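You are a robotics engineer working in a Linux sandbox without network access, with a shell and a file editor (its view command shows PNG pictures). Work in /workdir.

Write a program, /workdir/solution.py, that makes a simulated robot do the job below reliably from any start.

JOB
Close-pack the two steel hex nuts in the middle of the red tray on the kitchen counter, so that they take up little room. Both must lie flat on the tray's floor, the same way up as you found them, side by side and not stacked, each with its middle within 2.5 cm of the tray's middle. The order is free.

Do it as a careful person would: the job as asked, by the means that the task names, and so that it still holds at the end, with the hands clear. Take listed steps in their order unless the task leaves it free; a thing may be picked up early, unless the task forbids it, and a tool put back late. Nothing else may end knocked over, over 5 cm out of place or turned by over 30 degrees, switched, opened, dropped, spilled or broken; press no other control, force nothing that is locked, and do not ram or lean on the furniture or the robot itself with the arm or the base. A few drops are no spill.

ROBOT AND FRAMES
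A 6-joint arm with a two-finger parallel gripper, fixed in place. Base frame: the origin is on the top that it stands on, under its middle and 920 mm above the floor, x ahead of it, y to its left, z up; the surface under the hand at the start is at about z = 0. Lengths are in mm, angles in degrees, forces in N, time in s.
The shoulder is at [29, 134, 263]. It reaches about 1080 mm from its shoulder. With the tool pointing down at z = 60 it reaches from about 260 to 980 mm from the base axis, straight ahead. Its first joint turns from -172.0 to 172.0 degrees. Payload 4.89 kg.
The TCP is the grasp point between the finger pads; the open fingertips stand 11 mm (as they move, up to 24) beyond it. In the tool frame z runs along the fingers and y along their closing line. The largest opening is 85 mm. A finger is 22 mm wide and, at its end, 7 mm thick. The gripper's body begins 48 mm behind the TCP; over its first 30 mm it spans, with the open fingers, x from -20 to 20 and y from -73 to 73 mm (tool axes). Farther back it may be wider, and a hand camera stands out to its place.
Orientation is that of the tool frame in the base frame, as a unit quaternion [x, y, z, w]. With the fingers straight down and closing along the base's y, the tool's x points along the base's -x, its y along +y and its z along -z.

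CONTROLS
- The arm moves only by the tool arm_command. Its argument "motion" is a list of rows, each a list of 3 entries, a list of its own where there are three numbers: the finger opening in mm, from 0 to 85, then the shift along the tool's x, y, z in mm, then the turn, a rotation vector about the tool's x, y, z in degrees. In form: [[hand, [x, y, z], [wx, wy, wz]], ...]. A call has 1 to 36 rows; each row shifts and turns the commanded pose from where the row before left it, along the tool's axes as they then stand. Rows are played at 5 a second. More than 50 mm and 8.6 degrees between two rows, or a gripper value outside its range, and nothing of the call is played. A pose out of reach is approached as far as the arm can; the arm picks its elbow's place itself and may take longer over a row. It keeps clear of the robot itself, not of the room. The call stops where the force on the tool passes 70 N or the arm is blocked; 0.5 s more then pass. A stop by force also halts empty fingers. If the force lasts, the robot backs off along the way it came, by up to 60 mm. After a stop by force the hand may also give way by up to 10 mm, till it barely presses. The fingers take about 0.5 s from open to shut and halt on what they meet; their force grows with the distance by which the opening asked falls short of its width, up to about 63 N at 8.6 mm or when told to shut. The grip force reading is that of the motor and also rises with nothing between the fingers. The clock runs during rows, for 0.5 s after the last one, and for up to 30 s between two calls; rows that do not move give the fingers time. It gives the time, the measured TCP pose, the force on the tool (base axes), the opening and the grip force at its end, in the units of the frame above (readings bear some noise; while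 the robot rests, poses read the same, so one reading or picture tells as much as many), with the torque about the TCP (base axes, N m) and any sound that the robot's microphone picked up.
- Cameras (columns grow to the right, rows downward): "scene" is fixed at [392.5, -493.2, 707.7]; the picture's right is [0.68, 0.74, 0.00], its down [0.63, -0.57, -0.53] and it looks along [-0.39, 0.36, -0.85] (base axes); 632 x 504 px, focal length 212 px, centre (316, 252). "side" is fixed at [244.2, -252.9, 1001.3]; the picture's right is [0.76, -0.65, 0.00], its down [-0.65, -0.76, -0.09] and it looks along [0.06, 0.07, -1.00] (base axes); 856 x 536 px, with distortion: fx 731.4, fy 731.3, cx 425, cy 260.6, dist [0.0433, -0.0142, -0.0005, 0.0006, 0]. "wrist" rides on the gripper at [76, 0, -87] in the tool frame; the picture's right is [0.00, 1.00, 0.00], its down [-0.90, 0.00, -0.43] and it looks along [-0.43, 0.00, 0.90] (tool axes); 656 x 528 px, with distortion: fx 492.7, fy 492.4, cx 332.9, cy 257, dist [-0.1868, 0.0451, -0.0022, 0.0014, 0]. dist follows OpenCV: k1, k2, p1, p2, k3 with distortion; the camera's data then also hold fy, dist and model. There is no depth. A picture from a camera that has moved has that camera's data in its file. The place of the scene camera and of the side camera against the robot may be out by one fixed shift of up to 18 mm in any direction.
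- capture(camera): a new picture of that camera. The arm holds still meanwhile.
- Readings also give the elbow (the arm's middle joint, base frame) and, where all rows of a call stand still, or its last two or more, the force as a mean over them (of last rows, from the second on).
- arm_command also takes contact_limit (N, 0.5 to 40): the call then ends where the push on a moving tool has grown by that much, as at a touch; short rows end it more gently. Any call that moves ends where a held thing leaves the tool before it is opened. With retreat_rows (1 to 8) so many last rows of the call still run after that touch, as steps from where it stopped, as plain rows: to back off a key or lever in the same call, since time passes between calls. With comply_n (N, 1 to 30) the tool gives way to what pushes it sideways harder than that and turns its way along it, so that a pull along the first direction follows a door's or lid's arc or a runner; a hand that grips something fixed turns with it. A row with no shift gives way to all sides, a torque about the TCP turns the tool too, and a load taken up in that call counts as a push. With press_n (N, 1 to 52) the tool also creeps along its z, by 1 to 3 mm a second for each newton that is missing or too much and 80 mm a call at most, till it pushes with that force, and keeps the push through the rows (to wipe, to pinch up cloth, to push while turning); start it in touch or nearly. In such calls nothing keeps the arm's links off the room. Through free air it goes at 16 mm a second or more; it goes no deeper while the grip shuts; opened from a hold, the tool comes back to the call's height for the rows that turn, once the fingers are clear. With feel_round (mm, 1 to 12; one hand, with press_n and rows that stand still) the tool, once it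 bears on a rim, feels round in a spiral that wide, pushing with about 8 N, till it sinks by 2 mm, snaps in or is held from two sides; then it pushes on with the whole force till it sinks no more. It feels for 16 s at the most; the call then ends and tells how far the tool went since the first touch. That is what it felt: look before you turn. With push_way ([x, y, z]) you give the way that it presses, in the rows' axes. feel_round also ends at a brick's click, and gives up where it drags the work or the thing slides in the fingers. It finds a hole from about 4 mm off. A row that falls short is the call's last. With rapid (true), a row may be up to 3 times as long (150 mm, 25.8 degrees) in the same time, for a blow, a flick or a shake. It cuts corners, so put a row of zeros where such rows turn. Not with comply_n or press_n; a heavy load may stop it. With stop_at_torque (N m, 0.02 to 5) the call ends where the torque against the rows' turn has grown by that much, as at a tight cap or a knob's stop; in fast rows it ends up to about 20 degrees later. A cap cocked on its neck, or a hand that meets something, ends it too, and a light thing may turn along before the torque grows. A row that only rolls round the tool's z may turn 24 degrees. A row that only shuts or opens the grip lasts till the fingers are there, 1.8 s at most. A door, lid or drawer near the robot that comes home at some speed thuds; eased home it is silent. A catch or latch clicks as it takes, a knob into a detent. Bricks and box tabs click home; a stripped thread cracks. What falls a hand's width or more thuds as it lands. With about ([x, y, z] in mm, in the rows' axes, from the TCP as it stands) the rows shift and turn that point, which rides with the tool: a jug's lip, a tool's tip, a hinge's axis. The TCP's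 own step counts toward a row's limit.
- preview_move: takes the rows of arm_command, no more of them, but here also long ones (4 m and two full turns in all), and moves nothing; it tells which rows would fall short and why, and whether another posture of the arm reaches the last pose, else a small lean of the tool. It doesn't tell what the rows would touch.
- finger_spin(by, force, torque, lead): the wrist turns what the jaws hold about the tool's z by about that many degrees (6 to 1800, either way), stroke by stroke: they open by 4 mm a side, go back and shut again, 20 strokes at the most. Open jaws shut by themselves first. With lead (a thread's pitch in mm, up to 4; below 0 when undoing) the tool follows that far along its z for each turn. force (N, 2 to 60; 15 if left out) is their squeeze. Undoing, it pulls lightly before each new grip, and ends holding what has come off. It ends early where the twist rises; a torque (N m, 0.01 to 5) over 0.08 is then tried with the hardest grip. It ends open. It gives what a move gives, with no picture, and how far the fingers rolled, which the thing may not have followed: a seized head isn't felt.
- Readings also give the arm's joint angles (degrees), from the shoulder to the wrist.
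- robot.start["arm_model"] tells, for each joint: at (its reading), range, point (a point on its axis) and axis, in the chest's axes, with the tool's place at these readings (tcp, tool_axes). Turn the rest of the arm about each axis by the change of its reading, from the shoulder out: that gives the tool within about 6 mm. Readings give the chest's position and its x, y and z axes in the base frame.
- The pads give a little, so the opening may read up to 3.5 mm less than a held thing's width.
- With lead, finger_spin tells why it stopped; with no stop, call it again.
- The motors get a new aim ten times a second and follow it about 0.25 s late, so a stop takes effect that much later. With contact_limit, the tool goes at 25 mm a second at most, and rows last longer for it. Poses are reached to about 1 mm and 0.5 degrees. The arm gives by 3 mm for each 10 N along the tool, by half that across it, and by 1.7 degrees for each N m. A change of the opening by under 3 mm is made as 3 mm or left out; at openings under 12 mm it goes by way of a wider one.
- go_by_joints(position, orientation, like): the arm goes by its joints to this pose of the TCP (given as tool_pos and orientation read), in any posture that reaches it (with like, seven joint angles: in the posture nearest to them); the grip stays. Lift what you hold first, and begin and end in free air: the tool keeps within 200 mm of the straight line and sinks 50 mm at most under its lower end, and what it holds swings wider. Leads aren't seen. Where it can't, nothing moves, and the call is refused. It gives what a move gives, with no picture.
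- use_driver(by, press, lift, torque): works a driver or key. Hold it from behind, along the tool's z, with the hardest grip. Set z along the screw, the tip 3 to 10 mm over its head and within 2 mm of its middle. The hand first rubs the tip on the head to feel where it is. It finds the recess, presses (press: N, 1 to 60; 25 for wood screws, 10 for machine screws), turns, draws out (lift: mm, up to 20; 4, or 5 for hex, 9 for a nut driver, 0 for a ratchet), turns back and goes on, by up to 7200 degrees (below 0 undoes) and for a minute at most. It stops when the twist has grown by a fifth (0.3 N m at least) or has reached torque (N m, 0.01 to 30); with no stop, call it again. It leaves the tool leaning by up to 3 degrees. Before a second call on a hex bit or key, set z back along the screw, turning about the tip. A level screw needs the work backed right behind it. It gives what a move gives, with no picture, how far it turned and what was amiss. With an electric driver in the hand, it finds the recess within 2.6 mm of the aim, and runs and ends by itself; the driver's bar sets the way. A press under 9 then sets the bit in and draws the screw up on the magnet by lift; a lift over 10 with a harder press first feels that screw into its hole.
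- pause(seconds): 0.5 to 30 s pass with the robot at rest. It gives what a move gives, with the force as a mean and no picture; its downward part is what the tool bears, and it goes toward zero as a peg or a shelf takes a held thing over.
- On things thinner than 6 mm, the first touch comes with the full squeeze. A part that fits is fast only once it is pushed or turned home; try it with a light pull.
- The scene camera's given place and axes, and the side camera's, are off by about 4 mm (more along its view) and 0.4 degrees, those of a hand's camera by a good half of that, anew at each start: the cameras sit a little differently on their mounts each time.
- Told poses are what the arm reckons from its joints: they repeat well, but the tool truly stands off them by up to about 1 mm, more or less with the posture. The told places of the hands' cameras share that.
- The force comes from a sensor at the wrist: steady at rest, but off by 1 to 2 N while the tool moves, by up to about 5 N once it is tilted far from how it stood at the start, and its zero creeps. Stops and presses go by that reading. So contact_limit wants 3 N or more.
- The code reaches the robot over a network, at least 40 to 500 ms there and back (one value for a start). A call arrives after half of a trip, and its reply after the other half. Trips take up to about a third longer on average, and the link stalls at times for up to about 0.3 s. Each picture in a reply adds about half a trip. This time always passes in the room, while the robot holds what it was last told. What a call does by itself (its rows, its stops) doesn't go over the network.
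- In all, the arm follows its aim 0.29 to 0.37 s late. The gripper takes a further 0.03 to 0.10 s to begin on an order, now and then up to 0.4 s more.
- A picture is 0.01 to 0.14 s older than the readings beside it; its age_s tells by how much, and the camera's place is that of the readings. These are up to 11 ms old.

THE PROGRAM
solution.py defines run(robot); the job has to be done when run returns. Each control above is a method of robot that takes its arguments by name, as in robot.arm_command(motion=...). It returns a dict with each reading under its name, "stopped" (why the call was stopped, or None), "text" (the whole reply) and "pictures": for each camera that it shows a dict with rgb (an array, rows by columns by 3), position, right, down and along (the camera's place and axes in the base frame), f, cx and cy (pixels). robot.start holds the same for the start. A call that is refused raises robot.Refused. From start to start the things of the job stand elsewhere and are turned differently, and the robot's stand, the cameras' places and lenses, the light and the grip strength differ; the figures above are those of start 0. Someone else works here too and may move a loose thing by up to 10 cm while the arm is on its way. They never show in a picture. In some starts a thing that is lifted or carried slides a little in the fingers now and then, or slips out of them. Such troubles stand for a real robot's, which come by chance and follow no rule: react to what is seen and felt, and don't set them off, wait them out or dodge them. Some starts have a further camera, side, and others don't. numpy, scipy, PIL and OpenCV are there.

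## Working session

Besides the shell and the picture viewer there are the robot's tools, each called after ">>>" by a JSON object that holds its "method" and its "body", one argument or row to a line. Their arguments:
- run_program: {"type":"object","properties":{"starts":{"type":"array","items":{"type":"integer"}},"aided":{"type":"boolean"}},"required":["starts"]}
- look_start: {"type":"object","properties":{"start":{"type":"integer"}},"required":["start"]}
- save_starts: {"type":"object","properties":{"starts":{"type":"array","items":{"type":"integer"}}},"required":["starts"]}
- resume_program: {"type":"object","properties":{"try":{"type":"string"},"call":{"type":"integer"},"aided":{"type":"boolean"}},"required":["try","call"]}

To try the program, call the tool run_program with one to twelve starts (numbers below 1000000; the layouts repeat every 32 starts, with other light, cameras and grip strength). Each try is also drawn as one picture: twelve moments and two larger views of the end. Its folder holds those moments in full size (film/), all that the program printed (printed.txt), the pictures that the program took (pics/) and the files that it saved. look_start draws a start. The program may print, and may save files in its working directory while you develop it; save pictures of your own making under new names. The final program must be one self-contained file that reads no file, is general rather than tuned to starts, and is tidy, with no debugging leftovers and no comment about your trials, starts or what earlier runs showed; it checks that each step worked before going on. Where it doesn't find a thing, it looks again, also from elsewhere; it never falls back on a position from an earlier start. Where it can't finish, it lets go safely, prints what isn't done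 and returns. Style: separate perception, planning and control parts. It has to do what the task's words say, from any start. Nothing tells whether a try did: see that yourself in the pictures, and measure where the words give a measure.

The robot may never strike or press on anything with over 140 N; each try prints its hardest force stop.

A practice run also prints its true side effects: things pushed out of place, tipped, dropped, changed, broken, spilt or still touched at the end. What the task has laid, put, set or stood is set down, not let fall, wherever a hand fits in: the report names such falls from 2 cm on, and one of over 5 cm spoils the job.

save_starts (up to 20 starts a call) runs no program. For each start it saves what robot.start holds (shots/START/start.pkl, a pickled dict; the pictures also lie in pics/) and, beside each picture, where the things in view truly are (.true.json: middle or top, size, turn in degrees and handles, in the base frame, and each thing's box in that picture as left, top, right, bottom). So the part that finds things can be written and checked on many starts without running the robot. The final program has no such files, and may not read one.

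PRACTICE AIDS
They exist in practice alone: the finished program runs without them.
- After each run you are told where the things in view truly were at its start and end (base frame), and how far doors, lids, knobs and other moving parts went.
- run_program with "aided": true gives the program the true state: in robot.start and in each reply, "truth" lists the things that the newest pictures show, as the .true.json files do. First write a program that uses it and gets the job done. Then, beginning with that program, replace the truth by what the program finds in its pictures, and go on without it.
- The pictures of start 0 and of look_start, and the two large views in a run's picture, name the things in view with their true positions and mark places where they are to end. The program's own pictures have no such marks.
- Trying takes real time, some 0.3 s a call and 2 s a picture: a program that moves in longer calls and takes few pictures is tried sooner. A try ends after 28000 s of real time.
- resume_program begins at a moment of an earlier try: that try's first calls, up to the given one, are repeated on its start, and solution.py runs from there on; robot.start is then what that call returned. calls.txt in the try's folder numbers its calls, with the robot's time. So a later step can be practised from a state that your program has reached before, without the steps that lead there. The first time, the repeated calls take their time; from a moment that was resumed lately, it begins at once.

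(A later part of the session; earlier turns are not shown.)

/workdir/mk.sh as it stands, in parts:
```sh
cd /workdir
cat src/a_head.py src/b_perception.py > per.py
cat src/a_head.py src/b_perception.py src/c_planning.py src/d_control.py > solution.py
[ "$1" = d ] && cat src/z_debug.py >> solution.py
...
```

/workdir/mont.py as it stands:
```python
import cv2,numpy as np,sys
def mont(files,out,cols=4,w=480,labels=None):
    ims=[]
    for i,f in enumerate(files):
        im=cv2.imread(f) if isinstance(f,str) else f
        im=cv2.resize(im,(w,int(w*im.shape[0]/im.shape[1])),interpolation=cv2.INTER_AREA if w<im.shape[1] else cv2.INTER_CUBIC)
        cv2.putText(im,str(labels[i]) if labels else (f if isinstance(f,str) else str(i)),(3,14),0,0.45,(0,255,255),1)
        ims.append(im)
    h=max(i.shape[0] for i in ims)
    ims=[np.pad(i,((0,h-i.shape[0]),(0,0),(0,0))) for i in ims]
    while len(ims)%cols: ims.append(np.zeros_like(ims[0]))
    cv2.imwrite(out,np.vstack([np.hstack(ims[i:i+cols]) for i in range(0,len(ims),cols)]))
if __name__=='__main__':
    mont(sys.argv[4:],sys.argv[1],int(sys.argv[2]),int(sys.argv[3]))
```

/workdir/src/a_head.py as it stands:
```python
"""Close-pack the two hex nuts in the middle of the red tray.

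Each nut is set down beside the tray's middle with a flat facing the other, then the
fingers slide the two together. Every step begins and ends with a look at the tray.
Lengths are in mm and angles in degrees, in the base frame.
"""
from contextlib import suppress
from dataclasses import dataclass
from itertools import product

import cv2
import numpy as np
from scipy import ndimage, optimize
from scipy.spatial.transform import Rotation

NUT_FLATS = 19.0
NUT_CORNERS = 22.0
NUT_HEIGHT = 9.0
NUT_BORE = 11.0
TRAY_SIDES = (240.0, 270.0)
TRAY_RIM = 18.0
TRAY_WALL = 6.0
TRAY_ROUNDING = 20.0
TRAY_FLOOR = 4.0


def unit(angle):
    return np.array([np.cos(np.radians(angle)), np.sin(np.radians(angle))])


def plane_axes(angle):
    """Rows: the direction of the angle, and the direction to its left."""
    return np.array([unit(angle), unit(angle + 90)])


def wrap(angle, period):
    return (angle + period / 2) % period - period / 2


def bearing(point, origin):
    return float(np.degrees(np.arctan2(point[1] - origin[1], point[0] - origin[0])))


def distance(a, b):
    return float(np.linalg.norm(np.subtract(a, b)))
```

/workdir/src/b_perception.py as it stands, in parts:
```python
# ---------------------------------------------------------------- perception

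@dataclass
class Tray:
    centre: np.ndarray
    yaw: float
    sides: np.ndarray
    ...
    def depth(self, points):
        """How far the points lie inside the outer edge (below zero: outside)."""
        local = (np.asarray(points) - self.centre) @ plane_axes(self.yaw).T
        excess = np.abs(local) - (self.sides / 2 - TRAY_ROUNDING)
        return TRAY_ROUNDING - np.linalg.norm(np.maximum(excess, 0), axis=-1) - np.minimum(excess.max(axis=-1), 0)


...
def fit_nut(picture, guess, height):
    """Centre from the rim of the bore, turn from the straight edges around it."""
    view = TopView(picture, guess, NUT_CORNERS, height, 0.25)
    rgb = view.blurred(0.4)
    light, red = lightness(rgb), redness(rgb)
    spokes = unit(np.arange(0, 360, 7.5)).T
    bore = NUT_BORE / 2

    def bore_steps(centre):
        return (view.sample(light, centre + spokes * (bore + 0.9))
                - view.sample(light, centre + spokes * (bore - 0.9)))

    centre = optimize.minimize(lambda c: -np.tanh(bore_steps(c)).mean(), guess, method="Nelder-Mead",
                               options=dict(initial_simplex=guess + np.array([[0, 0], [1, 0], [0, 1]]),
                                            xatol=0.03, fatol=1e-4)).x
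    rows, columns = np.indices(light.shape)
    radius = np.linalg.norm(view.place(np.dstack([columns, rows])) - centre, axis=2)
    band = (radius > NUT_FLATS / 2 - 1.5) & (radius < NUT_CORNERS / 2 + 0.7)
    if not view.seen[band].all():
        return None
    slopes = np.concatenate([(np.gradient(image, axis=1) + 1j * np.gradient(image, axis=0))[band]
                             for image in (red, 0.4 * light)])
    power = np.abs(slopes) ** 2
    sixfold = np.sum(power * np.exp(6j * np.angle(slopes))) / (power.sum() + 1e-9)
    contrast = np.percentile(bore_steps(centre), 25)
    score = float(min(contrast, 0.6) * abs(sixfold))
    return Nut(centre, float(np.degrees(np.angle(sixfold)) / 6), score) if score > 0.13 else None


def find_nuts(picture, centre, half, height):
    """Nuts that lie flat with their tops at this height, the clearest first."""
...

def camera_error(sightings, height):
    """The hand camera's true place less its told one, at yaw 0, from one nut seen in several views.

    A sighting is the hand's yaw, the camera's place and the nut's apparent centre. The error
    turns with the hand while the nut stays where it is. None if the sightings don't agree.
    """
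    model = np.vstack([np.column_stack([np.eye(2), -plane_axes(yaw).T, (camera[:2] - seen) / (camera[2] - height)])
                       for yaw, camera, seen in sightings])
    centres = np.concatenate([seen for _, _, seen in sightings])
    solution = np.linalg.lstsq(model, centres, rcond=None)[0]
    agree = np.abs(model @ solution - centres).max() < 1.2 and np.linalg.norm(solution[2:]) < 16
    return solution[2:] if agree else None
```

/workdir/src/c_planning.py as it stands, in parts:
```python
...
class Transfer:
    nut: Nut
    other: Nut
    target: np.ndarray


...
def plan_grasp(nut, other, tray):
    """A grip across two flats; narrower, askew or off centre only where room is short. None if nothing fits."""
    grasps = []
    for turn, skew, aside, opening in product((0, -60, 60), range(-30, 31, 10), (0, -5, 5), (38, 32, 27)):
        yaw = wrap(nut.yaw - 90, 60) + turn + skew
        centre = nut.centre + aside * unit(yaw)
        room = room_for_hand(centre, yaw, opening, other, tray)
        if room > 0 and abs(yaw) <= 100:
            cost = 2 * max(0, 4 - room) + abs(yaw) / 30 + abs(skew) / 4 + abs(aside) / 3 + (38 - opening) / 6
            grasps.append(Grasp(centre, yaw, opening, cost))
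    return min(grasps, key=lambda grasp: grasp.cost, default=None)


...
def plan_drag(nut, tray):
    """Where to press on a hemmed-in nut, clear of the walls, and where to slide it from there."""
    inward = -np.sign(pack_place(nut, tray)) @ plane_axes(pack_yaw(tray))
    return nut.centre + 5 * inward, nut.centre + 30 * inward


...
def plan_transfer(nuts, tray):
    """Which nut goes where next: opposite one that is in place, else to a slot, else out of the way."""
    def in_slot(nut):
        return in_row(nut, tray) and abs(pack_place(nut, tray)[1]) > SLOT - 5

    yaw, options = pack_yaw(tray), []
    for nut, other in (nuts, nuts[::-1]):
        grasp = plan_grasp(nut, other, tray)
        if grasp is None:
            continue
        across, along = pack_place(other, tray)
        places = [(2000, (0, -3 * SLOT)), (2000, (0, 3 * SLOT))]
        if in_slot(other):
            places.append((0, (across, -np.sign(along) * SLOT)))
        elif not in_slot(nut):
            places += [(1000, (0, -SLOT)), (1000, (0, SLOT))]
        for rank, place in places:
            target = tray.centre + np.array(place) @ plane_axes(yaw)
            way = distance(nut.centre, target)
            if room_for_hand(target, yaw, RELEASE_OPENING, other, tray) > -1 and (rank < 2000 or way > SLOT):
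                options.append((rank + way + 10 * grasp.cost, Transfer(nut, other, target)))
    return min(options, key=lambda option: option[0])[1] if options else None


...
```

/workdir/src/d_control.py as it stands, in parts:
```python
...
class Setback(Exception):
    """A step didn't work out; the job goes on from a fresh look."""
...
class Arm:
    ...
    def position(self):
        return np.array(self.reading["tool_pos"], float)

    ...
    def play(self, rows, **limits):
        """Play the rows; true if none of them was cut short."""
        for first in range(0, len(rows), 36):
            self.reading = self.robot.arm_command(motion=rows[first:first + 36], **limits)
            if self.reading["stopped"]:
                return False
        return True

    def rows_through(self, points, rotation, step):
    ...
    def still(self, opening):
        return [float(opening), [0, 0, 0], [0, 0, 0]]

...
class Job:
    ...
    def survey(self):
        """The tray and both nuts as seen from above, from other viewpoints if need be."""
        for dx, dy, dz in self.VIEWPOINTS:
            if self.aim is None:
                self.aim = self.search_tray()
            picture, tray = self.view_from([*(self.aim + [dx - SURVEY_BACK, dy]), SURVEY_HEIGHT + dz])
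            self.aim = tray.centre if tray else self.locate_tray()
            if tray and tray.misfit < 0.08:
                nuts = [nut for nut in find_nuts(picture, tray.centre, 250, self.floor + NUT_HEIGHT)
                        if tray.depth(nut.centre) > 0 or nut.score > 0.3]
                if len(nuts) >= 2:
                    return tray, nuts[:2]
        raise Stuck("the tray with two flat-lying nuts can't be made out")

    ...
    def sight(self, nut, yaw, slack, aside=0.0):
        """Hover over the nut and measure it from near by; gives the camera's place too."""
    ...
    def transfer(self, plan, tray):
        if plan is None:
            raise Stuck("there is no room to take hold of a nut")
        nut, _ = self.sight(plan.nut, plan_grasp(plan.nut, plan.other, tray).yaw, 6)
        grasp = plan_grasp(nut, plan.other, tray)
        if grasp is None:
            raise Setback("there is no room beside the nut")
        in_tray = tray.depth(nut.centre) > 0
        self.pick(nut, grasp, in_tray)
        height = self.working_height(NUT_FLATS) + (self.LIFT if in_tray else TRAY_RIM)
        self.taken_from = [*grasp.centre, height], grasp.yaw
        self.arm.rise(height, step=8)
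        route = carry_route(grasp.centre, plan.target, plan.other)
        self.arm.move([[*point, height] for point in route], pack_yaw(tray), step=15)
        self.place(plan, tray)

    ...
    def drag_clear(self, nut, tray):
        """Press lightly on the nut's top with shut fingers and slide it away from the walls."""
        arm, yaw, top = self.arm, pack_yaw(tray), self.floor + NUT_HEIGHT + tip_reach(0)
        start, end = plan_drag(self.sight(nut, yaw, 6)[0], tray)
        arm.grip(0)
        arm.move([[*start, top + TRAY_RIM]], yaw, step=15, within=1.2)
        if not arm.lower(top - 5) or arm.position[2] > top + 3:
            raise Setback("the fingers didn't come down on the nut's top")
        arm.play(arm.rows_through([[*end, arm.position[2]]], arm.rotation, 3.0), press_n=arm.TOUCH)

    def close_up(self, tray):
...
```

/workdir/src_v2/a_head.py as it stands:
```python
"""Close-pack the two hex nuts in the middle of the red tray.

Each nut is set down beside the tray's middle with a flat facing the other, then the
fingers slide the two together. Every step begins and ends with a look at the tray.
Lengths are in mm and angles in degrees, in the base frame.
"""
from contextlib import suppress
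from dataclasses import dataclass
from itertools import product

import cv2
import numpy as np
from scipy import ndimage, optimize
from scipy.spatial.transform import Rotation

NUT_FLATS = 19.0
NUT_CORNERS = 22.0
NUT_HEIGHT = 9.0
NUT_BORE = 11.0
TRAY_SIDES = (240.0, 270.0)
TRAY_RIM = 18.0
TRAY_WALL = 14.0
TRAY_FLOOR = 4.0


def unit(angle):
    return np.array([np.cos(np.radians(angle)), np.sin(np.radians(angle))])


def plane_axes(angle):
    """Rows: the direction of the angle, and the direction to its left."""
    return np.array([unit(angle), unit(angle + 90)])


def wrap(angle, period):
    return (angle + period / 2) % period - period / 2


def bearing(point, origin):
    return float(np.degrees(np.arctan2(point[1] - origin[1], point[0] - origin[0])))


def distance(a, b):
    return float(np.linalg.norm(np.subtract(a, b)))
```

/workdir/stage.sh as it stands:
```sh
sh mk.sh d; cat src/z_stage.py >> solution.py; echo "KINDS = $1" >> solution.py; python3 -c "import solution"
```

>>> {"method": "run_program", "body": {
  "starts": [1,2,3,4,5,8,13,10]
}}

```text
start 1: the program ran to its end; ended at 133 s after 81 calls; force stops 0; side effects: none; picture: runs/025_start1/film.png
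truly, at the start (base frame, mm): axle nut middle [490.0, -260.0, 8.0], turned 15.0 degrees; glass tray top [530.0, -340.0, 4.0], turned 90.0 degrees; axle nut middle [490.0, -420.0, 8.0], turned 45.0 degrees; glass tray middle [530.0, -340.0, 9.0], turned 90.0 degrees; plastic bowl middle [855.0, -100.0, 159.0], turned 0.0 degrees; plate middle [885.0, -80.0, 359.0], turned 0.0 degrees; plate middle [885.0, -49.0, 359.0], turned 0.0 degrees; plate middle [885.0, -111.0, 359.0], turned 0.0 degrees; plate middle [885.0, -18.0, 359.0], turned 0.0 degrees; plate middle [885.0, -142.0, 359.0], turned 0.0 degrees; plate middle [885.0, 13.0, 359.0], turned 0.0 degrees; plate middle [885.0, -173.0, 359.0], turned 0.0 degrees; plastic bowl middle [855.0, 70.0, 164.0], turned 0.0 degrees; plate middle [885.0, 44.0, 359.0], turned 0.0 degrees
truly, at the end (base frame, mm): axle nut middle [530.0, -349.0, 8.0], turned 30.0 degrees; glass tray top [530.0, -340.0, 4.0], turned 90.0 degrees; axle nut middle [530.0, -330.0, 8.0], turned 30.0 degrees; glass tray middle [530.0, -340.0, 9.0], turned 90.0 degrees; juice jug middle [738.0, -390.0, 95.0], turned 60.0 degrees; serving spoon middle [857.0, -358.0, 163.0], turned -113.0 degrees; cleaning cloth middle [552.0, -627.0, 1.0], its own corners [[464.0, -723.0, 3.0], [659.0, -695.0, 1.0], [638.0, -538.0, 1.0], [444.0, -565.0, 1.0]], 100% lying open; clear tub middle [750.0, -570.0, 63.0], turned 20.0 degrees
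SCENARIO off -1 -1 /workdir/runs/025_start1
  staged at [ -52.5 -160.1] z -4.0
STAGED [([-39.3, 80.3], 15), ([-52.7, -158.8], 0)] t 44.3
DONE [10, 10]

start 2: the program ran to its end; ended at 124 s after 81 calls; force stops 0; side effects: none; picture: runs/025_start2/film.png
truly, at the start (base frame, mm): axle nut middle [390.0, -260.0, 8.0], turned 15.0 degrees; glass tray top [430.0, -340.0, 4.0], turned 90.0 degrees; axle nut middle [390.0, -420.0, 8.0], turned 45.0 degrees; plate middle [785.0, -111.0, 359.0], turned 0.0 degrees; plate middle [785.0, -142.0, 359.0], turned 0.0 degrees; plastic bowl middle [755.0, -100.0, 159.0], turned 0.0 degrees; plate middle [785.0, -80.0, 359.0], turned 0.0 degrees; plate middle [785.0, -173.0, 359.0], turned 0.0 degrees; plate middle [785.0, -49.0, 359.0], turned 0.0 degrees; plate middle [785.0, -18.0, 359.0], turned 0.0 degrees; plate middle [785.0, 13.0, 359.0], turned 0.0 degrees; plate middle [785.0, 44.0, 359.0], turned 0.0 degrees; plastic bowl middle [755.0, 70.0, 164.0], turned 0.0 degrees; plate middle [785.0, 106.0, 359.0], turned 0.0 degrees; serving spoon middle [757.0, -358.0, 163.0], turned -113.0 degrees; juice jug middle [638.0, -390.0, 95.0], turned 60.0 degrees
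truly, at the end (base frame, mm): axle nut middle [429.0, -350.0, 8.0], turned 30.0 degrees; glass tray top [430.0, -340.0, 4.0], turned 90.0 degrees; axle nut middle [429.0, -331.0, 8.0], turned 30.0 degrees; glass tray middle [430.0, -340.0, 9.0], turned 90.0 degrees; juice jug middle [638.0, -390.0, 95.0], turned 60.0 degrees; serving spoon middle [757.0, -358.0, 163.0], turned -113.0 degrees; cleaning cloth middle [452.0, -627.0, 1.0], its own corners [[364.0, -723.0, 3.0], [559.0, -695.0, 1.0], [538.0, -538.0, 1.0], [344.0, -565.0, 1.0]], 100% lying open; clear tub middle [650.0, -570.0, 63.0], turned 20.0 degrees
SCENARIO middle -1 -1 /workdir/runs/025_start2
  staged at [-0.3 -9.7] z 0.1
STAGED [([-39.6, 79.7], 15), ([-1.6, -10.3], 24)] t 41.4
DONE [10, 9]

start 3: the program ran to its end; ended at 130 s after 87 calls; force stops 0; side effects: none; picture: runs/025_start3/film.png
truly, at the start (base frame, mm): axle nut middle [440.0, -260.0, 8.0], turned 15.0 degrees; glass tray top [480.0, -340.0, 4.0], turned 90.0 degrees; axle nut middle [440.0, -420.0, 8.0], turned 45.0 degrees; cleaning cloth middle [502.0, -627.0, 1.0], its own corners [[414.0, -723.0, 3.0], [609.0, -695.0, 1.0], [588.0, -538.0, 1.0], [394.0, -565.0, 1.0]], 100% lying open; glass tray middle [480.0, -340.0, 9.0], turned 90.0 degrees
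truly, at the end (base frame, mm): axle nut middle [435.0, -456.0, 8.0], turned 120.0 degrees; glass tray top [480.0, -340.0, 4.0], turned 90.0 degrees; axle nut middle [478.0, -318.0, 8.0], turned 30.0 degrees; glass tray middle [480.0, -340.0, 9.0], turned 90.0 degrees; cleaning cloth middle [502.0, -627.0, 1.0], its own corners [[414.0, -723.0, 3.0], [609.0, -695.0, 1.0], [588.0, -538.0, 1.0], [394.0, -565.0, 1.0]], 100% lying open; juice jug middle [688.0, -390.0, 95.0], turned 60.0 degrees; clear tub middle [700.0, -570.0, 63.0], turned 20.0 degrees; serving spoon middle [807.0, -358.0, 163.0], turned -113.0 degrees; teaspoon middle [853.0, -499.0, 94.0], turned -120.0 degrees; utensil crock middle [850.0, -380.0, 80.0], turned 0.0 degrees; wooden paddle middle [851.0, -416.0, 141.0], turned 0.0 degrees; fork middle [824.0, -644.0, 81.0], turned -141.0 degrees
SCENARIO ywall 1 -1 /workdir/runs/025_start3
  staging: the nut isn't between the fingers
  staged at [ -43.2 -115.7] z -0.3
STAGED [([-38.7, 79.9], 15), ([-43.7, -116.0], 0)] t 59.4
Looking again: the hand didn't get where it was sent.
Looking again: the hand didn't get where it was sent.
Looking again: the hand didn't get where it was sent.
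Looking again: the hand didn't get where it was sent.
Looking again: the hand didn't get where it was sent.
Looking again: the hand didn't get where it was sent.
Looking again: the hand didn't get where it was sent.
Looking again: the hand didn't get where it was sent.
Looking again: the hand didn't get where it was sent.
Looking again: the hand didn't get where it was sent.
Looking again: the hand didn't get where it was sent.
Looking again: the hand didn't get where it was sent.
Looking again: the hand didn't get where it was sent.
Looking again: the hand didn't get where it was sent.
Looking again: the hand didn't get where it was sent.
Looking again: the hand didn't get where it was sent.
Looking again: the hand didn't get where it was sent.
Looking again: the hand didn't get where it was sent.
NOT DONE repeated tries didn't get them there

start 4: the program ran to its end; ended at 150 s after 100 calls; force stops 0; side effects: none; picture: runs/025_start4/film.png
truly, at the start (base frame, mm): axle nut middle [490.0, -260.0, 8.0], turned 15.0 degrees; glass tray top [530.0, -340.0, 4.0], turned 90.0 degrees; axle nut middle [490.0, -420.0, 8.0], turned 45.0 degrees; glass tray middle [530.0, -340.0, 9.0], turned 90.0 degrees; juice jug middle [738.0, -390.0, 95.0], turned 60.0 degrees; serving spoon middle [857.0, -358.0, 163.0], turned -113.0 degrees; clear tub middle [750.0, -570.0, 63.0], turned 20.0 degrees; cleaning cloth middle [552.0, -627.0, 1.0], its own corners [[464.0, -723.0, 3.0], [659.0, -695.0, 1.0], [638.0, -538.0, 1.0], [444.0, -565.0, 1.0]], 100% lying open; plastic bowl middle [855.0, -100.0, 159.0], turned 0.0 degrees; plate middle [885.0, -173.0, 359.0], turned 0.0 degrees; wooden paddle middle [901.0, -416.0, 141.0], turned 0.0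 degrees; plate middle [885.0, -142.0, 359.0], turned 0.0 degrees; plate middle [885.0, -111.0, 359.0], turned 0.0 degrees
truly, at the end (base frame, mm): axle nut middle [532.0, -347.0, 8.0], turned 30.0 degrees; glass tray top [530.0, -340.0, 4.0], turned 90.0 degrees; axle nut middle [532.0, -328.0, 8.0], turned -30.0 degrees; glass tray middle [530.0, -340.0, 9.0], turned 90.0 degrees; juice jug middle [738.0, -390.0, 95.0], turned 60.0 degrees; serving spoon middle [857.0, -358.0, 163.0], turned -113.0 degrees; cleaning cloth middle [552.0, -627.0, 1.0], its own corners [[464.0, -723.0, 3.0], [659.0, -695.0, 1.0], [638.0, -538.0, 1.0], [444.0, -565.0, 1.0]], 100% lying open; clear tub middle [750.0, -570.0, 63.0], turned 20.0 degrees
SCENARIO touch 1 1 /workdir/runs/025_start4
  staged at [-23.8  97.2] z 0.1
STAGED [([-38.3, 79.8], 15), ([-24.1, 98.4], 21)] t 43.0
DONE [8, 12]

start 5: the program crashed; ended at 61 s after 38 calls; force stops 0; side effects: none; picture: runs/025_start5/film.png
truly, at the start (base frame, mm): axle nut middle [390.0, -260.0, 8.0], turned 15.0 degrees; glass tray top [430.0, -340.0, 4.0], turned 90.0 degrees; axle nut middle [390.0, -420.0, 8.0], turned 45.0 degrees; cleaning cloth middle [452.0, -627.0, 1.0], its own corners [[364.0, -723.0, 3.0], [559.0, -695.0, 1.0], [538.0, -538.0, 1.0], [344.0, -565.0, 1.0]], 100% lying open; glass tray middle [430.0, -340.0, 9.0], turned 90.0 degrees
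truly, at the end (base frame, mm): axle nut middle [390.0, -260.0, 8.0], turned 15.0 degrees; glass tray top [430.0, -340.0, 4.0], turned 90.0 degrees; axle nut middle [425.0, -505.0, 4.0], turned 120.0 degrees; glass tray middle [430.0, -340.0, 9.0], turned 90.0 degrees; juice jug middle [638.0, -390.0, 95.0], turned 60.0 degrees; clear tub middle [650.0, -570.0, 63.0], turned 20.0 degrees; cleaning cloth middle [452.0, -627.0, 1.0], its own corners [[364.0, -723.0, 3.0], [559.0, -695.0, 1.0], [538.0, -538.0, 1.0], [344.0, -565.0, 1.0]], 100% lying open
SCENARIO off -1 -1 /workdir/runs/025_start5
  staged at [  -4.5 -164.9] z 0.6
Traceback (most recent call last):
  File "solution.py", line 806, in run
    tray, nuts = job.survey()
                 ~~~~~~~~~~^^
  File "solution.py", line 569, in survey
    raise Stuck("the tray with two flat-lying nuts can't be made out")
<run_path>.Stuck: the tray with two flat-lying nuts can't be made out

start 8: the program ran to its end; ended at 141 s after 90 calls; force stops 0; side effects: none; picture: runs/025_start8/film.png
truly, at the start (base frame, mm): axle nut middle [390.0, -260.0, 8.0], turned 15.0 degrees; glass tray top [430.0, -340.0, 4.0], turned 90.0 degrees; axle nut middle [390.0, -420.0, 8.0], turned 45.0 degrees; plastic bowl middle [755.0, -100.0, 159.0], turned 0.0 degrees; plate middle [785.0, -49.0, 359.0], turned 0.0 degrees; plate middle [785.0, -80.0, 359.0], turned 0.0 degrees; plate middle [785.0, -18.0, 359.0], turned 0.0 degrees; plastic bowl middle [755.0, 70.0, 164.0], turned 0.0 degrees; plate middle [785.0, -111.0, 359.0], turned 0.0 degrees; plate middle [785.0, 13.0, 359.0], turned 0.0 degrees; plate middle [785.0, -142.0, 359.0], turned 0.0 degrees; plate middle [785.0, 44.0, 359.0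], turned 0.0 degrees; plate middle [785.0, -173.0, 359.0], turned 0.0 degrees; plate middle [785.0, 75.0, 359.0], turned 0.0 degrees; plate middle [785.0, 106.0, 359.0], turned 0.0 degrees; plastic bowl middle [755.0, 215.0, 154.0], turned 0.0 degrees
truly, at the end (base frame, mm): axle nut middle [430.0, -349.0, 8.0], turned 30.0 degrees; glass tray top [430.0, -340.0, 4.0], turned 90.0 degrees; axle nut middle [429.0, -330.0, 8.0], turned 30.0 degrees; glass tray middle [430.0, -340.0, 9.0], turned 90.0 degrees; juice jug middle [638.0, -390.0, 95.0], turned 60.0 degrees; serving spoon middle [757.0, -358.0, 163.0], turned -113.0 degrees; cleaning cloth middle [452.0, -627.0, 1.0], its own corners [[364.0, -723.0, 3.0], [559.0, -695.0, 1.0], [538.0, -538.0, 1.0], [344.0, -565.0, 1.0]], 100% lying open; clear tub middle [650.0, -570.0, 63.0], turned 20.0 degrees
SCENARIO touch 1 -1 /workdir/runs/025_start8
  staged at [-64.4  -1.3] z 8.7
STAGED [([-83.2, 11.6], 13), ([-61.2, 0.5], -17)] t 51.3
DONE [9, 10]

start 13: the program ran to its end; ended at 173 s after 110 calls; force stops 0; side effects: none; picture: runs/025_start13/film.png
truly, at the start (base frame, mm): axle nut middle [440.0, -260.0, 8.0], turned 15.0 degrees; glass tray top [480.0, -340.0, 4.0], turned 90.0 degrees; axle nut middle [440.0, -420.0, 8.0], turned 45.0 degrees
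truly, at the end (base frame, mm): axle nut middle [479.0, -349.0, 8.0], turned 30.0 degrees; glass tray top [480.0, -340.0, 4.0], turned 90.0 degrees; axle nut middle [480.0, -329.0, 8.0], turned 90.0 degrees; glass tray middle [480.0, -340.0, 9.0], turned 90.0 degrees; juice jug middle [688.0, -390.0, 95.0], turned 60.0 degrees; serving spoon middle [807.0, -358.0, 163.0], turned -113.0 degrees; cleaning cloth middle [502.0, -627.0, 1.0], its own corners [[414.0, -723.0, 3.0], [609.0, -695.0, 1.0], [588.0, -538.0, 1.0], [394.0, -565.0, 1.0]], 100% lying open; clear tub middle [700.0, -570.0, 63.0], turned 20.0 degrees
SCENARIO off -1 1 /workdir/runs/025_start13
  staged at [ -8.8 167.5] z -4.0
STAGED [([-39.0, -79.8], -15), ([-10.2, 168.0], 0)] t 50.9
Looking again: the nut isn't between the fingers.
DONE [9, 11]

start 10: the program ran to its end; ended at 148 s after 91 calls; force stops 0; side effects: none; picture: runs/025_start10/film.png
truly, at the start (base frame, mm): axle nut middle [390.0, -260.0, 8.0], turned 15.0 degrees; glass tray top [430.0, -340.0, 4.0], turned 90.0 degrees; axle nut middle [390.0, -420.0, 8.0], turned 45.0 degrees; plastic bowl middle [755.0, -100.0, 159.0], turned 0.0 degrees; plate middle [785.0, -80.0, 359.0], turned 0.0 degrees; plate middle [785.0, -111.0, 359.0], turned 0.0 degrees; plate middle [785.0, -49.0, 359.0], turned 0.0 degrees; plastic bowl middle [755.0, 70.0, 164.0], turned 0.0 degrees; plate middle [785.0, -142.0, 359.0], turned 0.0 degrees; plate middle [785.0, -18.0, 359.0], turned 0.0 degrees; plate middle [785.0, -173.0, 359.0], turned 0.0 degrees; plate middle [785.0, 13.0, 359.0], turned 0.0 degrees; plate middle [785.0, 44.0, 359.0], turned 0.0 degrees; plate middle [785.0, 75.0, 359.0], turned 0.0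 degrees; plate middle [785.0, 106.0, 359.0], turned 0.0 degrees; juice jug middle [638.0, -390.0, 95.0], turned 60.0 degrees
truly, at the end (base frame, mm): axle nut middle [429.0, -348.0, 8.0], turned 30.0 degrees; glass tray top [430.0, -340.0, 4.0], turned 90.0 degrees; axle nut middle [428.0, -329.0, 8.0], turned 30.0 degrees; glass tray middle [430.0, -340.0, 9.0], turned 90.0 degrees; juice jug middle [638.0, -390.0, 95.0], turned 60.0 degrees; serving spoon middle [757.0, -358.0, 163.0], turned -113.0 degrees; cleaning cloth middle [452.0, -627.0, 1.0], its own corners [[364.0, -723.0, 3.0], [559.0, -695.0, 1.0], [538.0, -538.0, 1.0], [344.0, -565.0, 1.0]], 100% lying open; clear tub middle [650.0, -570.0, 63.0], turned 20.0 degrees; plate middle [785.0, -173.0, 359.0], turned 0.0 degrees
SCENARIO middle 1 1 /workdir/runs/025_start10
  staging: the nut isn't between the fingers
  staged at [-0.9 -8.8] z 0.5
STAGED [([-39.8, 79.9], 15), ([-2.6, -8.2], -11)] t 58.6
DONE [11, 8]
```

```bash
cd /workdir && sed -n '/REAL/,$p' runs/025_start3/trace.txt | cut -c1-150 | sed -n 36,52p; echo; grep NUTS runs/025_start5/trace.txt | tail -8; python3 mont.py m.png 3 560 $(ls runs/025_start5/pics/*wrist.png | tail -6)
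```

```text
  NUTS [ 434.2 -456.2] 0.1 s0.38; [ 476.9 -317.9] 29.9 s0.37;
103.7 n13 [433.6, -456.8, 80.0] F[-0.7, 0.0, 0.4] w38.0 g0.1 j[-64.0, 31.8, 0.0, 108.7, 140.7, 89.7, 26.3] None 
  NUTS [ 435.5 -456.1] -0.1 s0.50;
108.8 n24 [434.4, -452.0, 51.6] F[-0.8, -0.2, 0.6] w38.0 g0.0 j[-63.5, 34.9, 0.0, 109.4, 144.1, 90.2, 175.2] None 
109.8 n5 [433.7, -452.7, 51.5] F[-0.9, -1.0, 0.5] w38.0 g0.1 j[-63.6, 34.9, 0.0, 109.4, 144.1, 90.2, 175.6] None 
110.8 n5 [433.1, -453.4, 51.3] F[-0.8, -0.7, 0.8] w38.0 g0.0 j[-63.7, 34.9, 0.0, 109.4, 144.1, 90.2, 175.5] None 
112.2 n3 [432.9, -453.6, 80.1] F[-0.8, 0.2, 0.0] w38.0 g0.1 j[-63.7, 31.6, 0.0, 108.9, 140.4, 90.2, 175.5] None 
113.9 n17 [431.7, -453.0, 79.9] F[-0.4, -0.1, -0.6] w84.7 g0.1 j[-63.9, 31.5, 0.0, 109.1, 140.4, 89.9, 175.3] None 
115.0 n17 [430.9, -453.7, 81.0] F[-0.3, 0.1, -0.4] w84.7 g0.1 j[-64.0, 31.4, 0.0, 109.0, 140.3, 89.8, 175.2] None 
116.0 n17 [430.4, -452.7, 82.0] F[-0.3, -0.3, -0.5] w84.7 g0.1 j[-64.2, 31.2, 0.0, 109.2, 140.0, 89.4, 175.4] None 
117.0 n17 [429.7, -453.4, 82.9] F[-0.2, 0.1, -0.6] w84.7 g0.0 j[-64.3, 31.1, 0.0, 109.1, 139.9, 89.4, 175.3] None 
118.0 n17 [428.8, -452.7, 84.1] F[-0.5, 0.2, 0.1] w84.7 g0.0 j[-64.4, 30.9, 0.0, 109.3, 139.9, 89.4, 175.3] None 
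119.0 n17 [427.8, -452.8, 84.8] F[0.2, 0.2, 0.0] w84.7 g0.1 j[-64.5, 30.7, 0.0, 109.4, 139.8, 89.4, 175.2] None 
120.0 n17 [426.4, -452.9, 85.4] F[-0.6, 0.4, -0.3] w84.7 g0.1 j[-64.9, 30.5, 0.0, 109.9, 140.4, 88.7, 175.3] None 
121.0 n16 [426.4, -452.8, 86.5] F[-0.5, 0.2, -0.5] w84.7 g0.0 j[-64.9, 30.4, 0.0, 109.9, 140.3, 88.7, 175.3] None 
122.1 n16 [425.1, -453.1, 87.4] F[-0.1, -0.2, 0.4] w84.7 g0.1 j[-65.0, 30.2, 0.0, 110.0, 140.2, 88.7, 175.2] None 
123.1 n16 [423.7, -452.8, 88.4] F[-0.2, -0.5, 0.2] w84.7 g0.0 j[-65.3, 30.0, 0.0, 110.1, 140.0, 88.2, 175.3] None 

  NUTS [ 390.  -419.4] -14.8 s0.49;
  NUTS [ 390.3 -419.6] -15.1 s0.50;
  NUTS [ 390.2 -259.5] 15.1 s0.43; [ 424.  -502.8] -0.8 s0.28;
  NUTS [ 390.3 -259.5] 14.7 s0.44; [ 424.1 -502.7] -1.2 s0.27;
  NUTS [ 390.1 -259.8] 15.2 s0.36; [ 423.7 -503. ] -2.0 s0.24; [ 298.3 -389.2] 1.4 s0.17;
  NUTS [ 390.1 -259.8] 15.0 s0.39; [ 423.9 -503.9] -1.6 s0.26;
  NUTS [ 390.2 -259.7] 15.1 s0.42; [ 424.1 -502.2] 0.1 s0.22;
  NUTS [ 390.1 -259.6] 15.0 s0.29; [ 423.1 -502.9] -1.6 s0.22;
```

View /workdir/m.png

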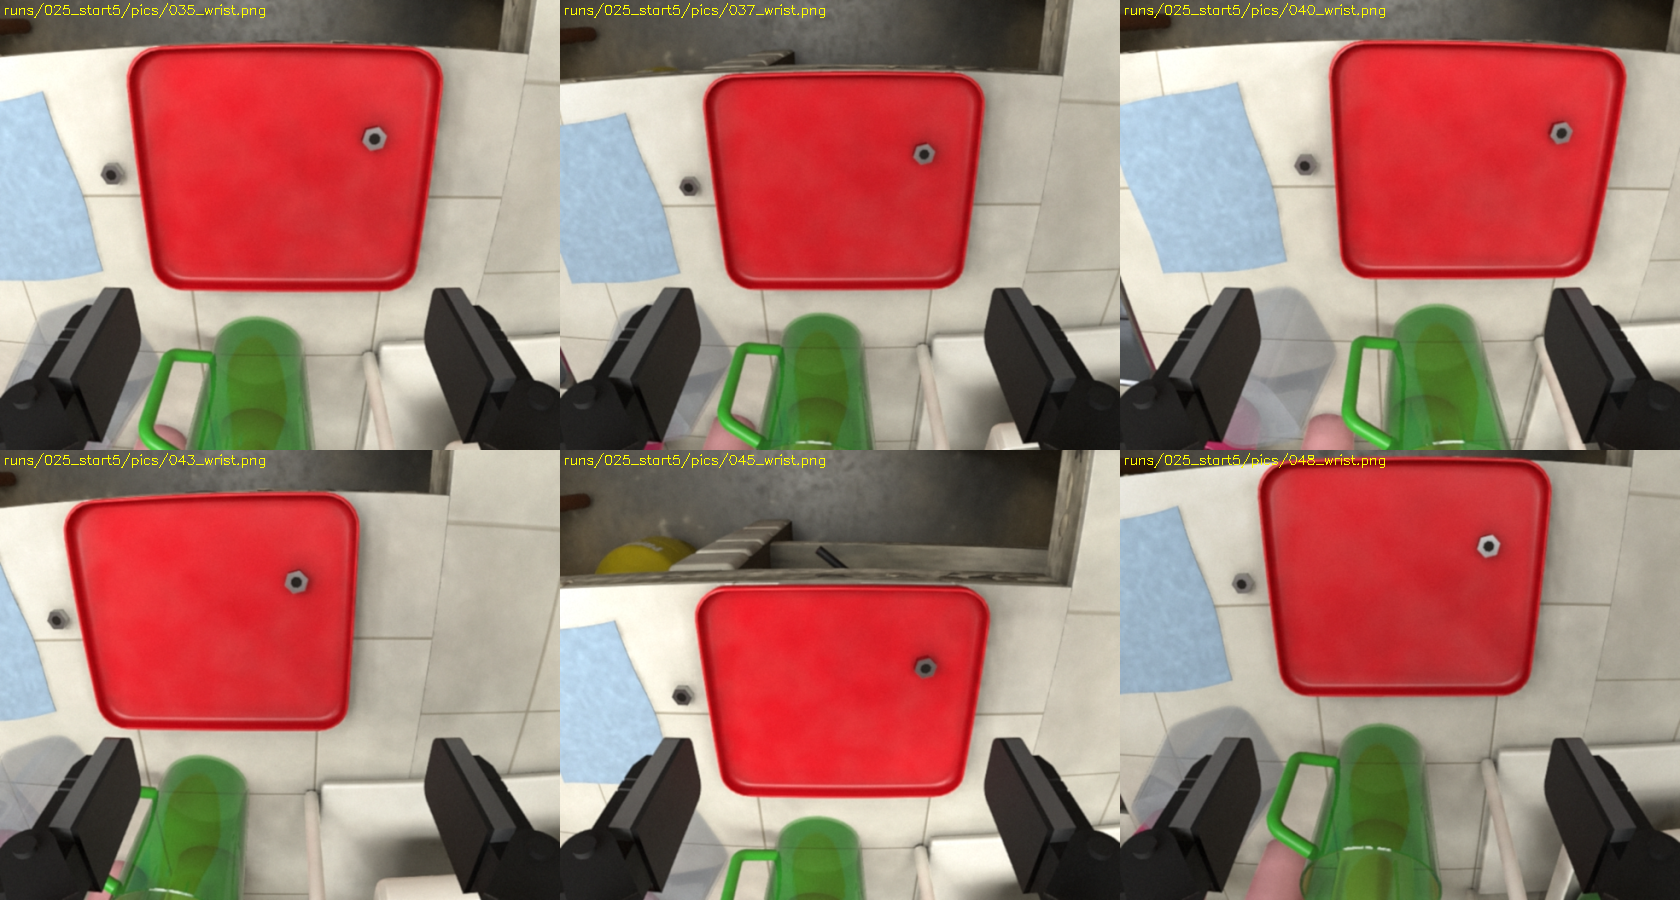

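```bash
cd /workdir && python3 - <<'E'
def sub(f, a, b):
    s = open(f).read()
    assert s.count(a) == 1, (f, a, s.count(a))
    open(f, 'w').write(s.replace(a, b))
P, C, B = 'src/c_planning.py', 'src/d_control.py', 'src/b_perception.py'
sub(P, "    other: Nut\n    target", "    other: Nut\n    grasp: Grasp\n    target")
sub(P, "Transfer(nut, other, target)", "Transfer(nut, other, grasp, target)")
sub(P, "abs(yaw) <= 100", "abs(yaw) <= 95")
sub(P, "nut.centre + 5 * inward, nut.centre + 30 * inward", "nut.centre + 3.5 * inward, nut.centre + 25 * inward")
sub(C, """        nut, _ = self.sight(plan.nut, plan_grasp(plan.nut, plan.other, tray).yaw, 6)
        grasp = plan_grasp(nut, plan.other, tray)
        if grasp is None:
            raise Setback("there is no room beside the nut")
""", """        nut, _ = self.sight(plan.nut, plan.grasp.yaw, 6)
        grasp = replace(plan.grasp, centre=plan.grasp.centre + nut.centre - plan.nut.centre)
""")
sub('src/a_head.py', "from dataclasses import dataclass", "from dataclasses import dataclass, replace")
sub(C, """                nuts = [nut for nut in find_nuts(picture, tray.centre, 250, self.floor + NUT_HEIGHT)
                        if tray.depth(nut.centre) > 0 or nut.score > 0.3]
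                if len(nuts) >= 2:
                    return tray, nuts[:2]
""", """                nuts = find_pair(picture, tray, self.floor + NUT_HEIGHT)
                if len(nuts) == 2:
                    return tray, nuts
""")
sub(B, """def camera_error(""", '''def find_pair(picture, tray, height):
    """Up to two nuts; on the cluttered counter beside the tray one has to show more clearly than in it."""
    def credit(nut):
        return nut.score - (0 if tray.depth(nut.centre) > 0 else 0.07)

    nuts = [nut for nut in find_nuts(picture, tray.centre, 250, height) if credit(nut) > NUT_SCORE]
    return sorted(nuts, key=credit, reverse=True)[:2]


def camera_error(''')
sub(B, "if score > 0.13 else None", "if score > NUT_SCORE else None")
sub(B, "# ---------------------------------------------------------------- perception\n\n", "# ---------------------------------------------------------------- perception\n\nNUT_SCORE = 0.13  # the least product of bore contrast and six-fold symmetry that counts as a nut\n\n\n")
sub(C, """        arm.play(arm.rows_through([[*end, arm.position[2]]], arm.rotation, 3.0), press_n=arm.TOUCH)
""", """        slide = arm.rows_through([[*end, arm.position[2]]], arm.rotation, 3.0)
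        arm.play([arm.still(0)] * 5 + slide, press_n=arm.TOUCH + 1)
""")
E
grep -h NUTS runs/02[1-5]_*/trace.txt runs/01[6-9]_*/trace.txt 2>/dev/null | awk -F';' 'NF>3' | cut -c1-150 | head -30; sh stage.sh '["corner","off","corner","ywall"]'
```

```text
  NUTS [ 389.4 -419.2] -15.0 s0.35; [ 330.1 -217.2] -28.0 s0.22; [ 608.5 -584.6] -5.5 s0.13;
  NUTS [ 341.6 -227.3] 29.6 s0.38; [ 428.1 -359.6] 29.7 s0.28; [ 606.1 -582.3] -4.7 s0.13;
  NUTS [ 427.9 -359.6] -29.8 s0.27; [ 427.3 -315.6] -28.0 s0.25; [ 607.1 -583.5] -5.9 s0.14;
  NUTS [ 527.4 -399.8] -8.3 s0.30; [ 468.9 -171.1] -0.6 s0.27; [ 349.  -389.7] 0.5 s0.19;
  NUTS [ 479.5 -359.7] 29.9 s0.37; [ 468.8 -170.7] 0.8 s0.29; [ 348.7 -388.5] 0.8 s0.23;
  NUTS [ 390.1 -259.8] 15.2 s0.36; [ 423.7 -503. ] -2.0 s0.24; [ 298.3 -389.2] 1.4 s0.17;
  NUTS [ 344.8 -326.9] 12.5 s0.40; [ 366.8 -338. ] -16.7 s0.36; [ 607.9 -584. ] -6.1 s0.14;
  NUTS [ 344.1 -327.3] 12.6 s0.37; [ 365.7 -338.2] -16.5 s0.34; [ 604.5 -590.5] -4.5 s0.14;
  NUTS [ 344.9 -327.1] 12.4 s0.39; [ 428.2 -315.6] -29.7 s0.24; [ 605.6 -583.7] -4.5 s0.15;
  NUTS [ 428.7 -347.9] -29.4 s0.25; [ 428.1 -328.7] 29.3 s0.25; [ 609.5 -584. ] -5.3 s0.13;
```

>>> {"method": "run_program", "body": {
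  "starts": [3,5,8,11,14,16]
}}

```text
start 3: the program ran to its end; ended at 139 s after 87 calls; force stops 0; side effects: none; picture: runs/026_start3/film.png
truly, at the start (base frame, mm): axle nut middle [440.0, -260.0, 8.0], turned 15.0 degrees; glass tray top [480.0, -340.0, 4.0], turned 90.0 degrees; axle nut middle [440.0, -420.0, 8.0], turned 45.0 degrees; cleaning cloth middle [502.0, -627.0, 1.0], its own corners [[414.0, -723.0, 3.0], [609.0, -695.0, 1.0], [588.0, -538.0, 1.0], [394.0, -565.0, 1.0]], 100% lying open; glass tray middle [480.0, -340.0, 9.0], turned 90.0 degrees
truly, at the end (base frame, mm): axle nut middle [478.0, -349.0, 8.0], turned -150.0 degrees; glass tray top [480.0, -340.0, 4.0], turned 90.0 degrees; axle nut middle [477.0, -330.0, 8.0], turned 30.0 degrees; glass tray middle [480.0, -340.0, 9.0], turned 90.0 degrees; juice jug middle [688.0, -390.0, 95.0], turned 60.0 degrees; serving spoon middle [807.0, -358.0, 163.0], turned -113.0 degrees; cleaning cloth middle [502.0, -627.0, 1.0], its own corners [[414.0, -723.0, 3.0], [609.0, -695.0, 1.0], [588.0, -538.0, 1.0], [394.0, -565.0, 1.0]], 100% lying open; clear tub middle [700.0, -570.0, 63.0], turned 20.0 degrees
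SCENARIO ywall 1 -1 /workdir/runs/026_start3
  staged at [ -77.8 -117.5] z 0.0
STAGED [([-79.3, -118.5], 0), ([-89.9, 34.9], 12)] t 52.1
DONE [10, 10]

start 5: the program ran to its end; ended at 142 s after 88 calls; force stops 0; side effects: none; picture: runs/026_start5/film.png
truly, at the start (base frame, mm): axle nut middle [390.0, -260.0, 8.0], turned 15.0 degrees; glass tray top [430.0, -340.0, 4.0], turned 90.0 degrees; axle nut middle [390.0, -420.0, 8.0], turned 45.0 degrees; cleaning cloth middle [452.0, -627.0, 1.0], its own corners [[364.0, -723.0, 3.0], [559.0, -695.0, 1.0], [538.0, -538.0, 1.0], [344.0, -565.0, 1.0]], 100% lying open; glass tray middle [430.0, -340.0, 9.0], turned 90.0 degrees
truly, at the end (base frame, mm): axle nut middle [430.0, -349.0, 8.0], turned 30.0 degrees; glass tray top [430.0, -340.0, 4.0], turned 90.0 degrees; axle nut middle [430.0, -330.0, 8.0], turned 30.0 degrees; glass tray middle [430.0, -340.0, 9.0], turned 90.0 degrees; juice jug middle [638.0, -390.0, 95.0], turned 60.0 degrees; cleaning cloth middle [452.0, -627.0, 1.0], its own corners [[364.0, -723.0, 3.0], [559.0, -695.0, 1.0], [538.0, -538.0, 1.0], [344.0, -565.0, 1.0]], 100% lying open; clear tub middle [650.0, -570.0, 63.0], turned 20.0 degrees
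SCENARIO off -1 -1 /workdir/runs/026_start5
  staged at [  -4.5 -164.9] z -3.7
STAGED [([-39.2, 79.8], 15), ([-5.2, -162.8], -1)] t 50.6
DONE [9, 10]

start 8: the program ran to its end; ended at 160 s after 96 calls; force stops 0; side effects: none; picture: runs/026_start8/film.png
truly, at the start (base frame, mm): axle nut middle [390.0, -260.0, 8.0], turned 15.0 degrees; glass tray top [430.0, -340.0, 4.0], turned 90.0 degrees; axle nut middle [390.0, -420.0, 8.0], turned 45.0 degrees; plastic bowl middle [755.0, -100.0, 159.0], turned 0.0 degrees; plate middle [785.0, -49.0, 359.0], turned 0.0 degrees; plate middle [785.0, -80.0, 359.0], turned 0.0 degrees; plate middle [785.0, -18.0, 359.0], turned 0.0 degrees; plastic bowl middle [755.0, 70.0, 164.0], turned 0.0 degrees; plate middle [785.0, -111.0, 359.0], turned 0.0 degrees; plate middle [785.0, 13.0, 359.0], turned 0.0 degrees; plate middle [785.0, -142.0, 359.0], turned 0.0 degrees; plate middle [785.0, 44.0, 359.0], turned 0.0 degrees; plate middle [785.0, -173.0, 359.0], turned 0.0 degrees; plate middle [785.0, 75.0, 359.0], turned 0.0 degrees; plate middle [785.0, 106.0, 359.0], turned 0.0 degrees; plastic bowl middle [755.0, 215.0, 154.0], turned 0.0 degrees
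truly, at the end (base frame, mm): axle nut middle [431.0, -349.0, 8.0], turned 30.0 degrees; glass tray top [430.0, -340.0, 4.0], turned 90.0 degrees; axle nut middle [429.0, -330.0, 8.0], turned 30.0 degrees; glass tray middle [430.0, -340.0, 9.0], turned 90.0 degrees; juice jug middle [638.0, -390.0, 95.0], turned 60.0 degrees; serving spoon middle [757.0, -358.0, 163.0], turned -113.0 degrees; cleaning cloth middle [452.0, -627.0, 1.0], its own corners [[364.0, -723.0, 3.0], [559.0, -695.0, 1.0], [538.0, -538.0, 1.0], [344.0, -565.0, 1.0]], 100% lying open; clear tub middle [650.0, -570.0, 63.0], turned 20.0 degrees; plate middle [785.0, -173.0, 359.0], turned 0.0 degrees
SCENARIO corner 1 -1 /workdir/runs/026_start8
  staged at [ 97.8 -93. ] z 2.2
STAGED [([-39.1, 79.9], 15), ([97.9, -117.1], -30)] t 54.2
DONE [10, 9]

start 11: the program ran to its end; ended at 172 s after 99 calls; force stops 0; side effects: none; picture: runs/026_start11/film.png
truly, at the start (base frame, mm): axle nut middle [440.0, -260.0, 8.0], turned 15.0 degrees; glass tray top [480.0, -340.0, 4.0], turned 90.0 degrees; axle nut middle [440.0, -420.0, 8.0], turned 45.0 degrees; glass tray middle [480.0, -340.0, 9.0], turned 90.0 degrees; juice jug middle [688.0, -390.0, 95.0], turned 60.0 degrees; plastic bowl middle [805.0, -100.0, 159.0], turned 0.0 degrees; plate middle [835.0, -173.0, 359.0], turned 0.0 degrees; plate middle [835.0, -142.0, 359.0], turned 0.0 degrees; serving spoon middle [807.0, -358.0, 163.0], turned -113.0 degrees; plate middle [835.0, -111.0, 359.0], turned 0.0 degrees; plate middle [835.0, -80.0, 359.0], turned 0.0 degrees; plate middle [835.0, -49.0, 359.0], turned 0.0 degrees; plate middle [835.0, -18.0, 359.0], turned 0.0 degrees; plate middle [835.0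, 13.0, 359.0], turned 0.0 degrees; plastic bowl middle [805.0, 70.0, 164.0], turned 0.0 degrees
truly, at the end (base frame, mm): axle nut middle [478.0, -351.0, 8.0], turned -90.0 degrees; glass tray top [480.0, -340.0, 4.0], turned 90.0 degrees; axle nut middle [479.0, -332.0, 8.0], turned 30.0 degrees; glass tray middle [480.0, -340.0, 9.0], turned 90.0 degrees; juice jug middle [688.0, -390.0, 95.0], turned 60.0 degrees; serving spoon middle [807.0, -358.0, 163.0], turned -113.0 degrees; cleaning cloth middle [502.0, -627.0, 1.0], its own corners [[414.0, -723.0, 3.0], [609.0, -695.0, 1.0], [588.0, -538.0, 1.0], [394.0, -565.0, 1.0]], 100% lying open; clear tub middle [700.0, -570.0, 63.0], turned 20.0 degrees
SCENARIO ywall -1 1 /workdir/runs/026_start11
  staged at [ -12.5 -113.5] z 0.2
STAGED [([-39.1, 79.7], 15), ([-12.3, -115.5], 30)] t 45.8
DONE [11, 8]

start 14: the program ran to its end; ended at 178 s after 97 calls; force stops 0; side effects: none; picture: runs/026_start14/film.png
truly, at the start (base frame, mm): axle nut middle [390.0, -260.0, 8.0], turned 15.0 degrees; glass tray top [430.0, -340.0, 4.0], turned 90.0 degrees; axle nut middle [390.0, -420.0, 8.0], turned 45.0 degrees; cleaning cloth middle [452.0, -627.0, 1.0], its own corners [[364.0, -723.0, 3.0], [559.0, -695.0, 1.0], [538.0, -538.0, 1.0], [344.0, -565.0, 1.0]], 100% lying open; glass tray middle [430.0, -340.0, 9.0], turned 90.0 degrees; clear tub middle [650.0, -570.0, 63.0], turned 20.0 degrees
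truly, at the end (base frame, mm): axle nut middle [429.0, -350.0, 8.0], turned 31.0 degrees; glass tray top [430.0, -340.0, 4.0], turned 90.0 degrees; axle nut middle [429.0, -331.0, 8.0], turned 31.0 degrees; glass tray middle [430.0, -340.0, 9.0], turned 90.0 degrees; juice jug middle [638.0, -390.0, 95.0], turned 60.0 degrees; cleaning cloth middle [452.0, -627.0, 1.0], its own corners [[364.0, -723.0, 3.0], [559.0, -695.0, 1.0], [538.0, -538.0, 1.0], [344.0, -565.0, 1.0]], 100% lying open; clear tub middle [650.0, -570.0, 63.0], turned 20.0 degrees
SCENARIO corner -1 -1 /workdir/runs/026_start14
  staged at [-100.8  -93. ] z 0.0
STAGED [([-39.8, 79.7], 15), ([-100.2, -118.1], -29)] t 59.6
DONE [10, 9]

start 16: the program ran to its end; ended at 213 s after 107 calls; force stops 0; side effects: none; picture: runs/026_start16/film.png
truly, at the start (base frame, mm): axle nut middle [440.0, -260.0, 8.0], turned 15.0 degrees; glass tray top [480.0, -340.0, 4.0], turned 90.0 degrees; axle nut middle [440.0, -420.0, 8.0], turned 45.0 degrees; glass tray middle [480.0, -340.0, 9.0], turned 90.0 degrees; juice jug middle [688.0, -390.0, 95.0], turned 60.0 degrees; serving spoon middle [807.0, -358.0, 163.0], turned -113.0 degrees; plastic bowl middle [805.0, -100.0, 159.0], turned 0.0 degrees; plate middle [835.0, -173.0, 359.0], turned 0.0 degrees; plate middle [835.0, -142.0, 359.0], turned 0.0 degrees; plate middle [835.0, -111.0, 359.0], turned 0.0 degrees; clear tub middle [700.0, -570.0, 63.0], turned 20.0 degrees; wooden paddle middle [851.0, -416.0, 141.0], turned 0.0 degrees; plate middle [835.0, -80.0, 359.0], turned 0.0 degrees; cleaning cloth middle [502.0, -627.0, 1.0], its own corners [[414.0, -723.0, 3.0], [609.0, -695.0, 1.0], [588.0, -538.0, 1.0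], [394.0, -565.0, 1.0]], 100% lying open; utensil crock middle [850.0, -380.0, 80.0], turned 0.0 degrees; serving spoon middle [894.0, -358.0, 179.0], turned 112.0 degrees
truly, at the end (base frame, mm): axle nut middle [480.0, -348.0, 8.0], turned -30.0 degrees; glass tray top [480.0, -340.0, 4.0], turned 90.0 degrees; axle nut middle [480.0, -329.0, 8.0], turned 30.0 degrees; glass tray middle [480.0, -340.0, 9.0], turned 90.0 degrees; juice jug middle [688.0, -390.0, 95.0], turned 60.0 degrees; serving spoon middle [807.0, -358.0, 163.0], turned -113.0 degrees; cleaning cloth middle [502.0, -627.0, 1.0], its own corners [[414.0, -723.0, 3.0], [609.0, -695.0, 1.0], [588.0, -538.0, 1.0], [394.0, -565.0, 1.0]], 100% lying open; clear tub middle [700.0, -570.0, 63.0], turned 20.0 degrees; plate middle [835.0, -173.0, 359.0], turned 0.0 degrees
SCENARIO corner -1 -1 /workdir/runs/026_start16
  staging: the nut isn't between the fingers
  staged at [-95.6 -93. ] z 0.4
STAGED [([-39.0, 80.0], 14), ([-94.1, -120.4], 0)] t 78.7
DONE [9, 11]
```

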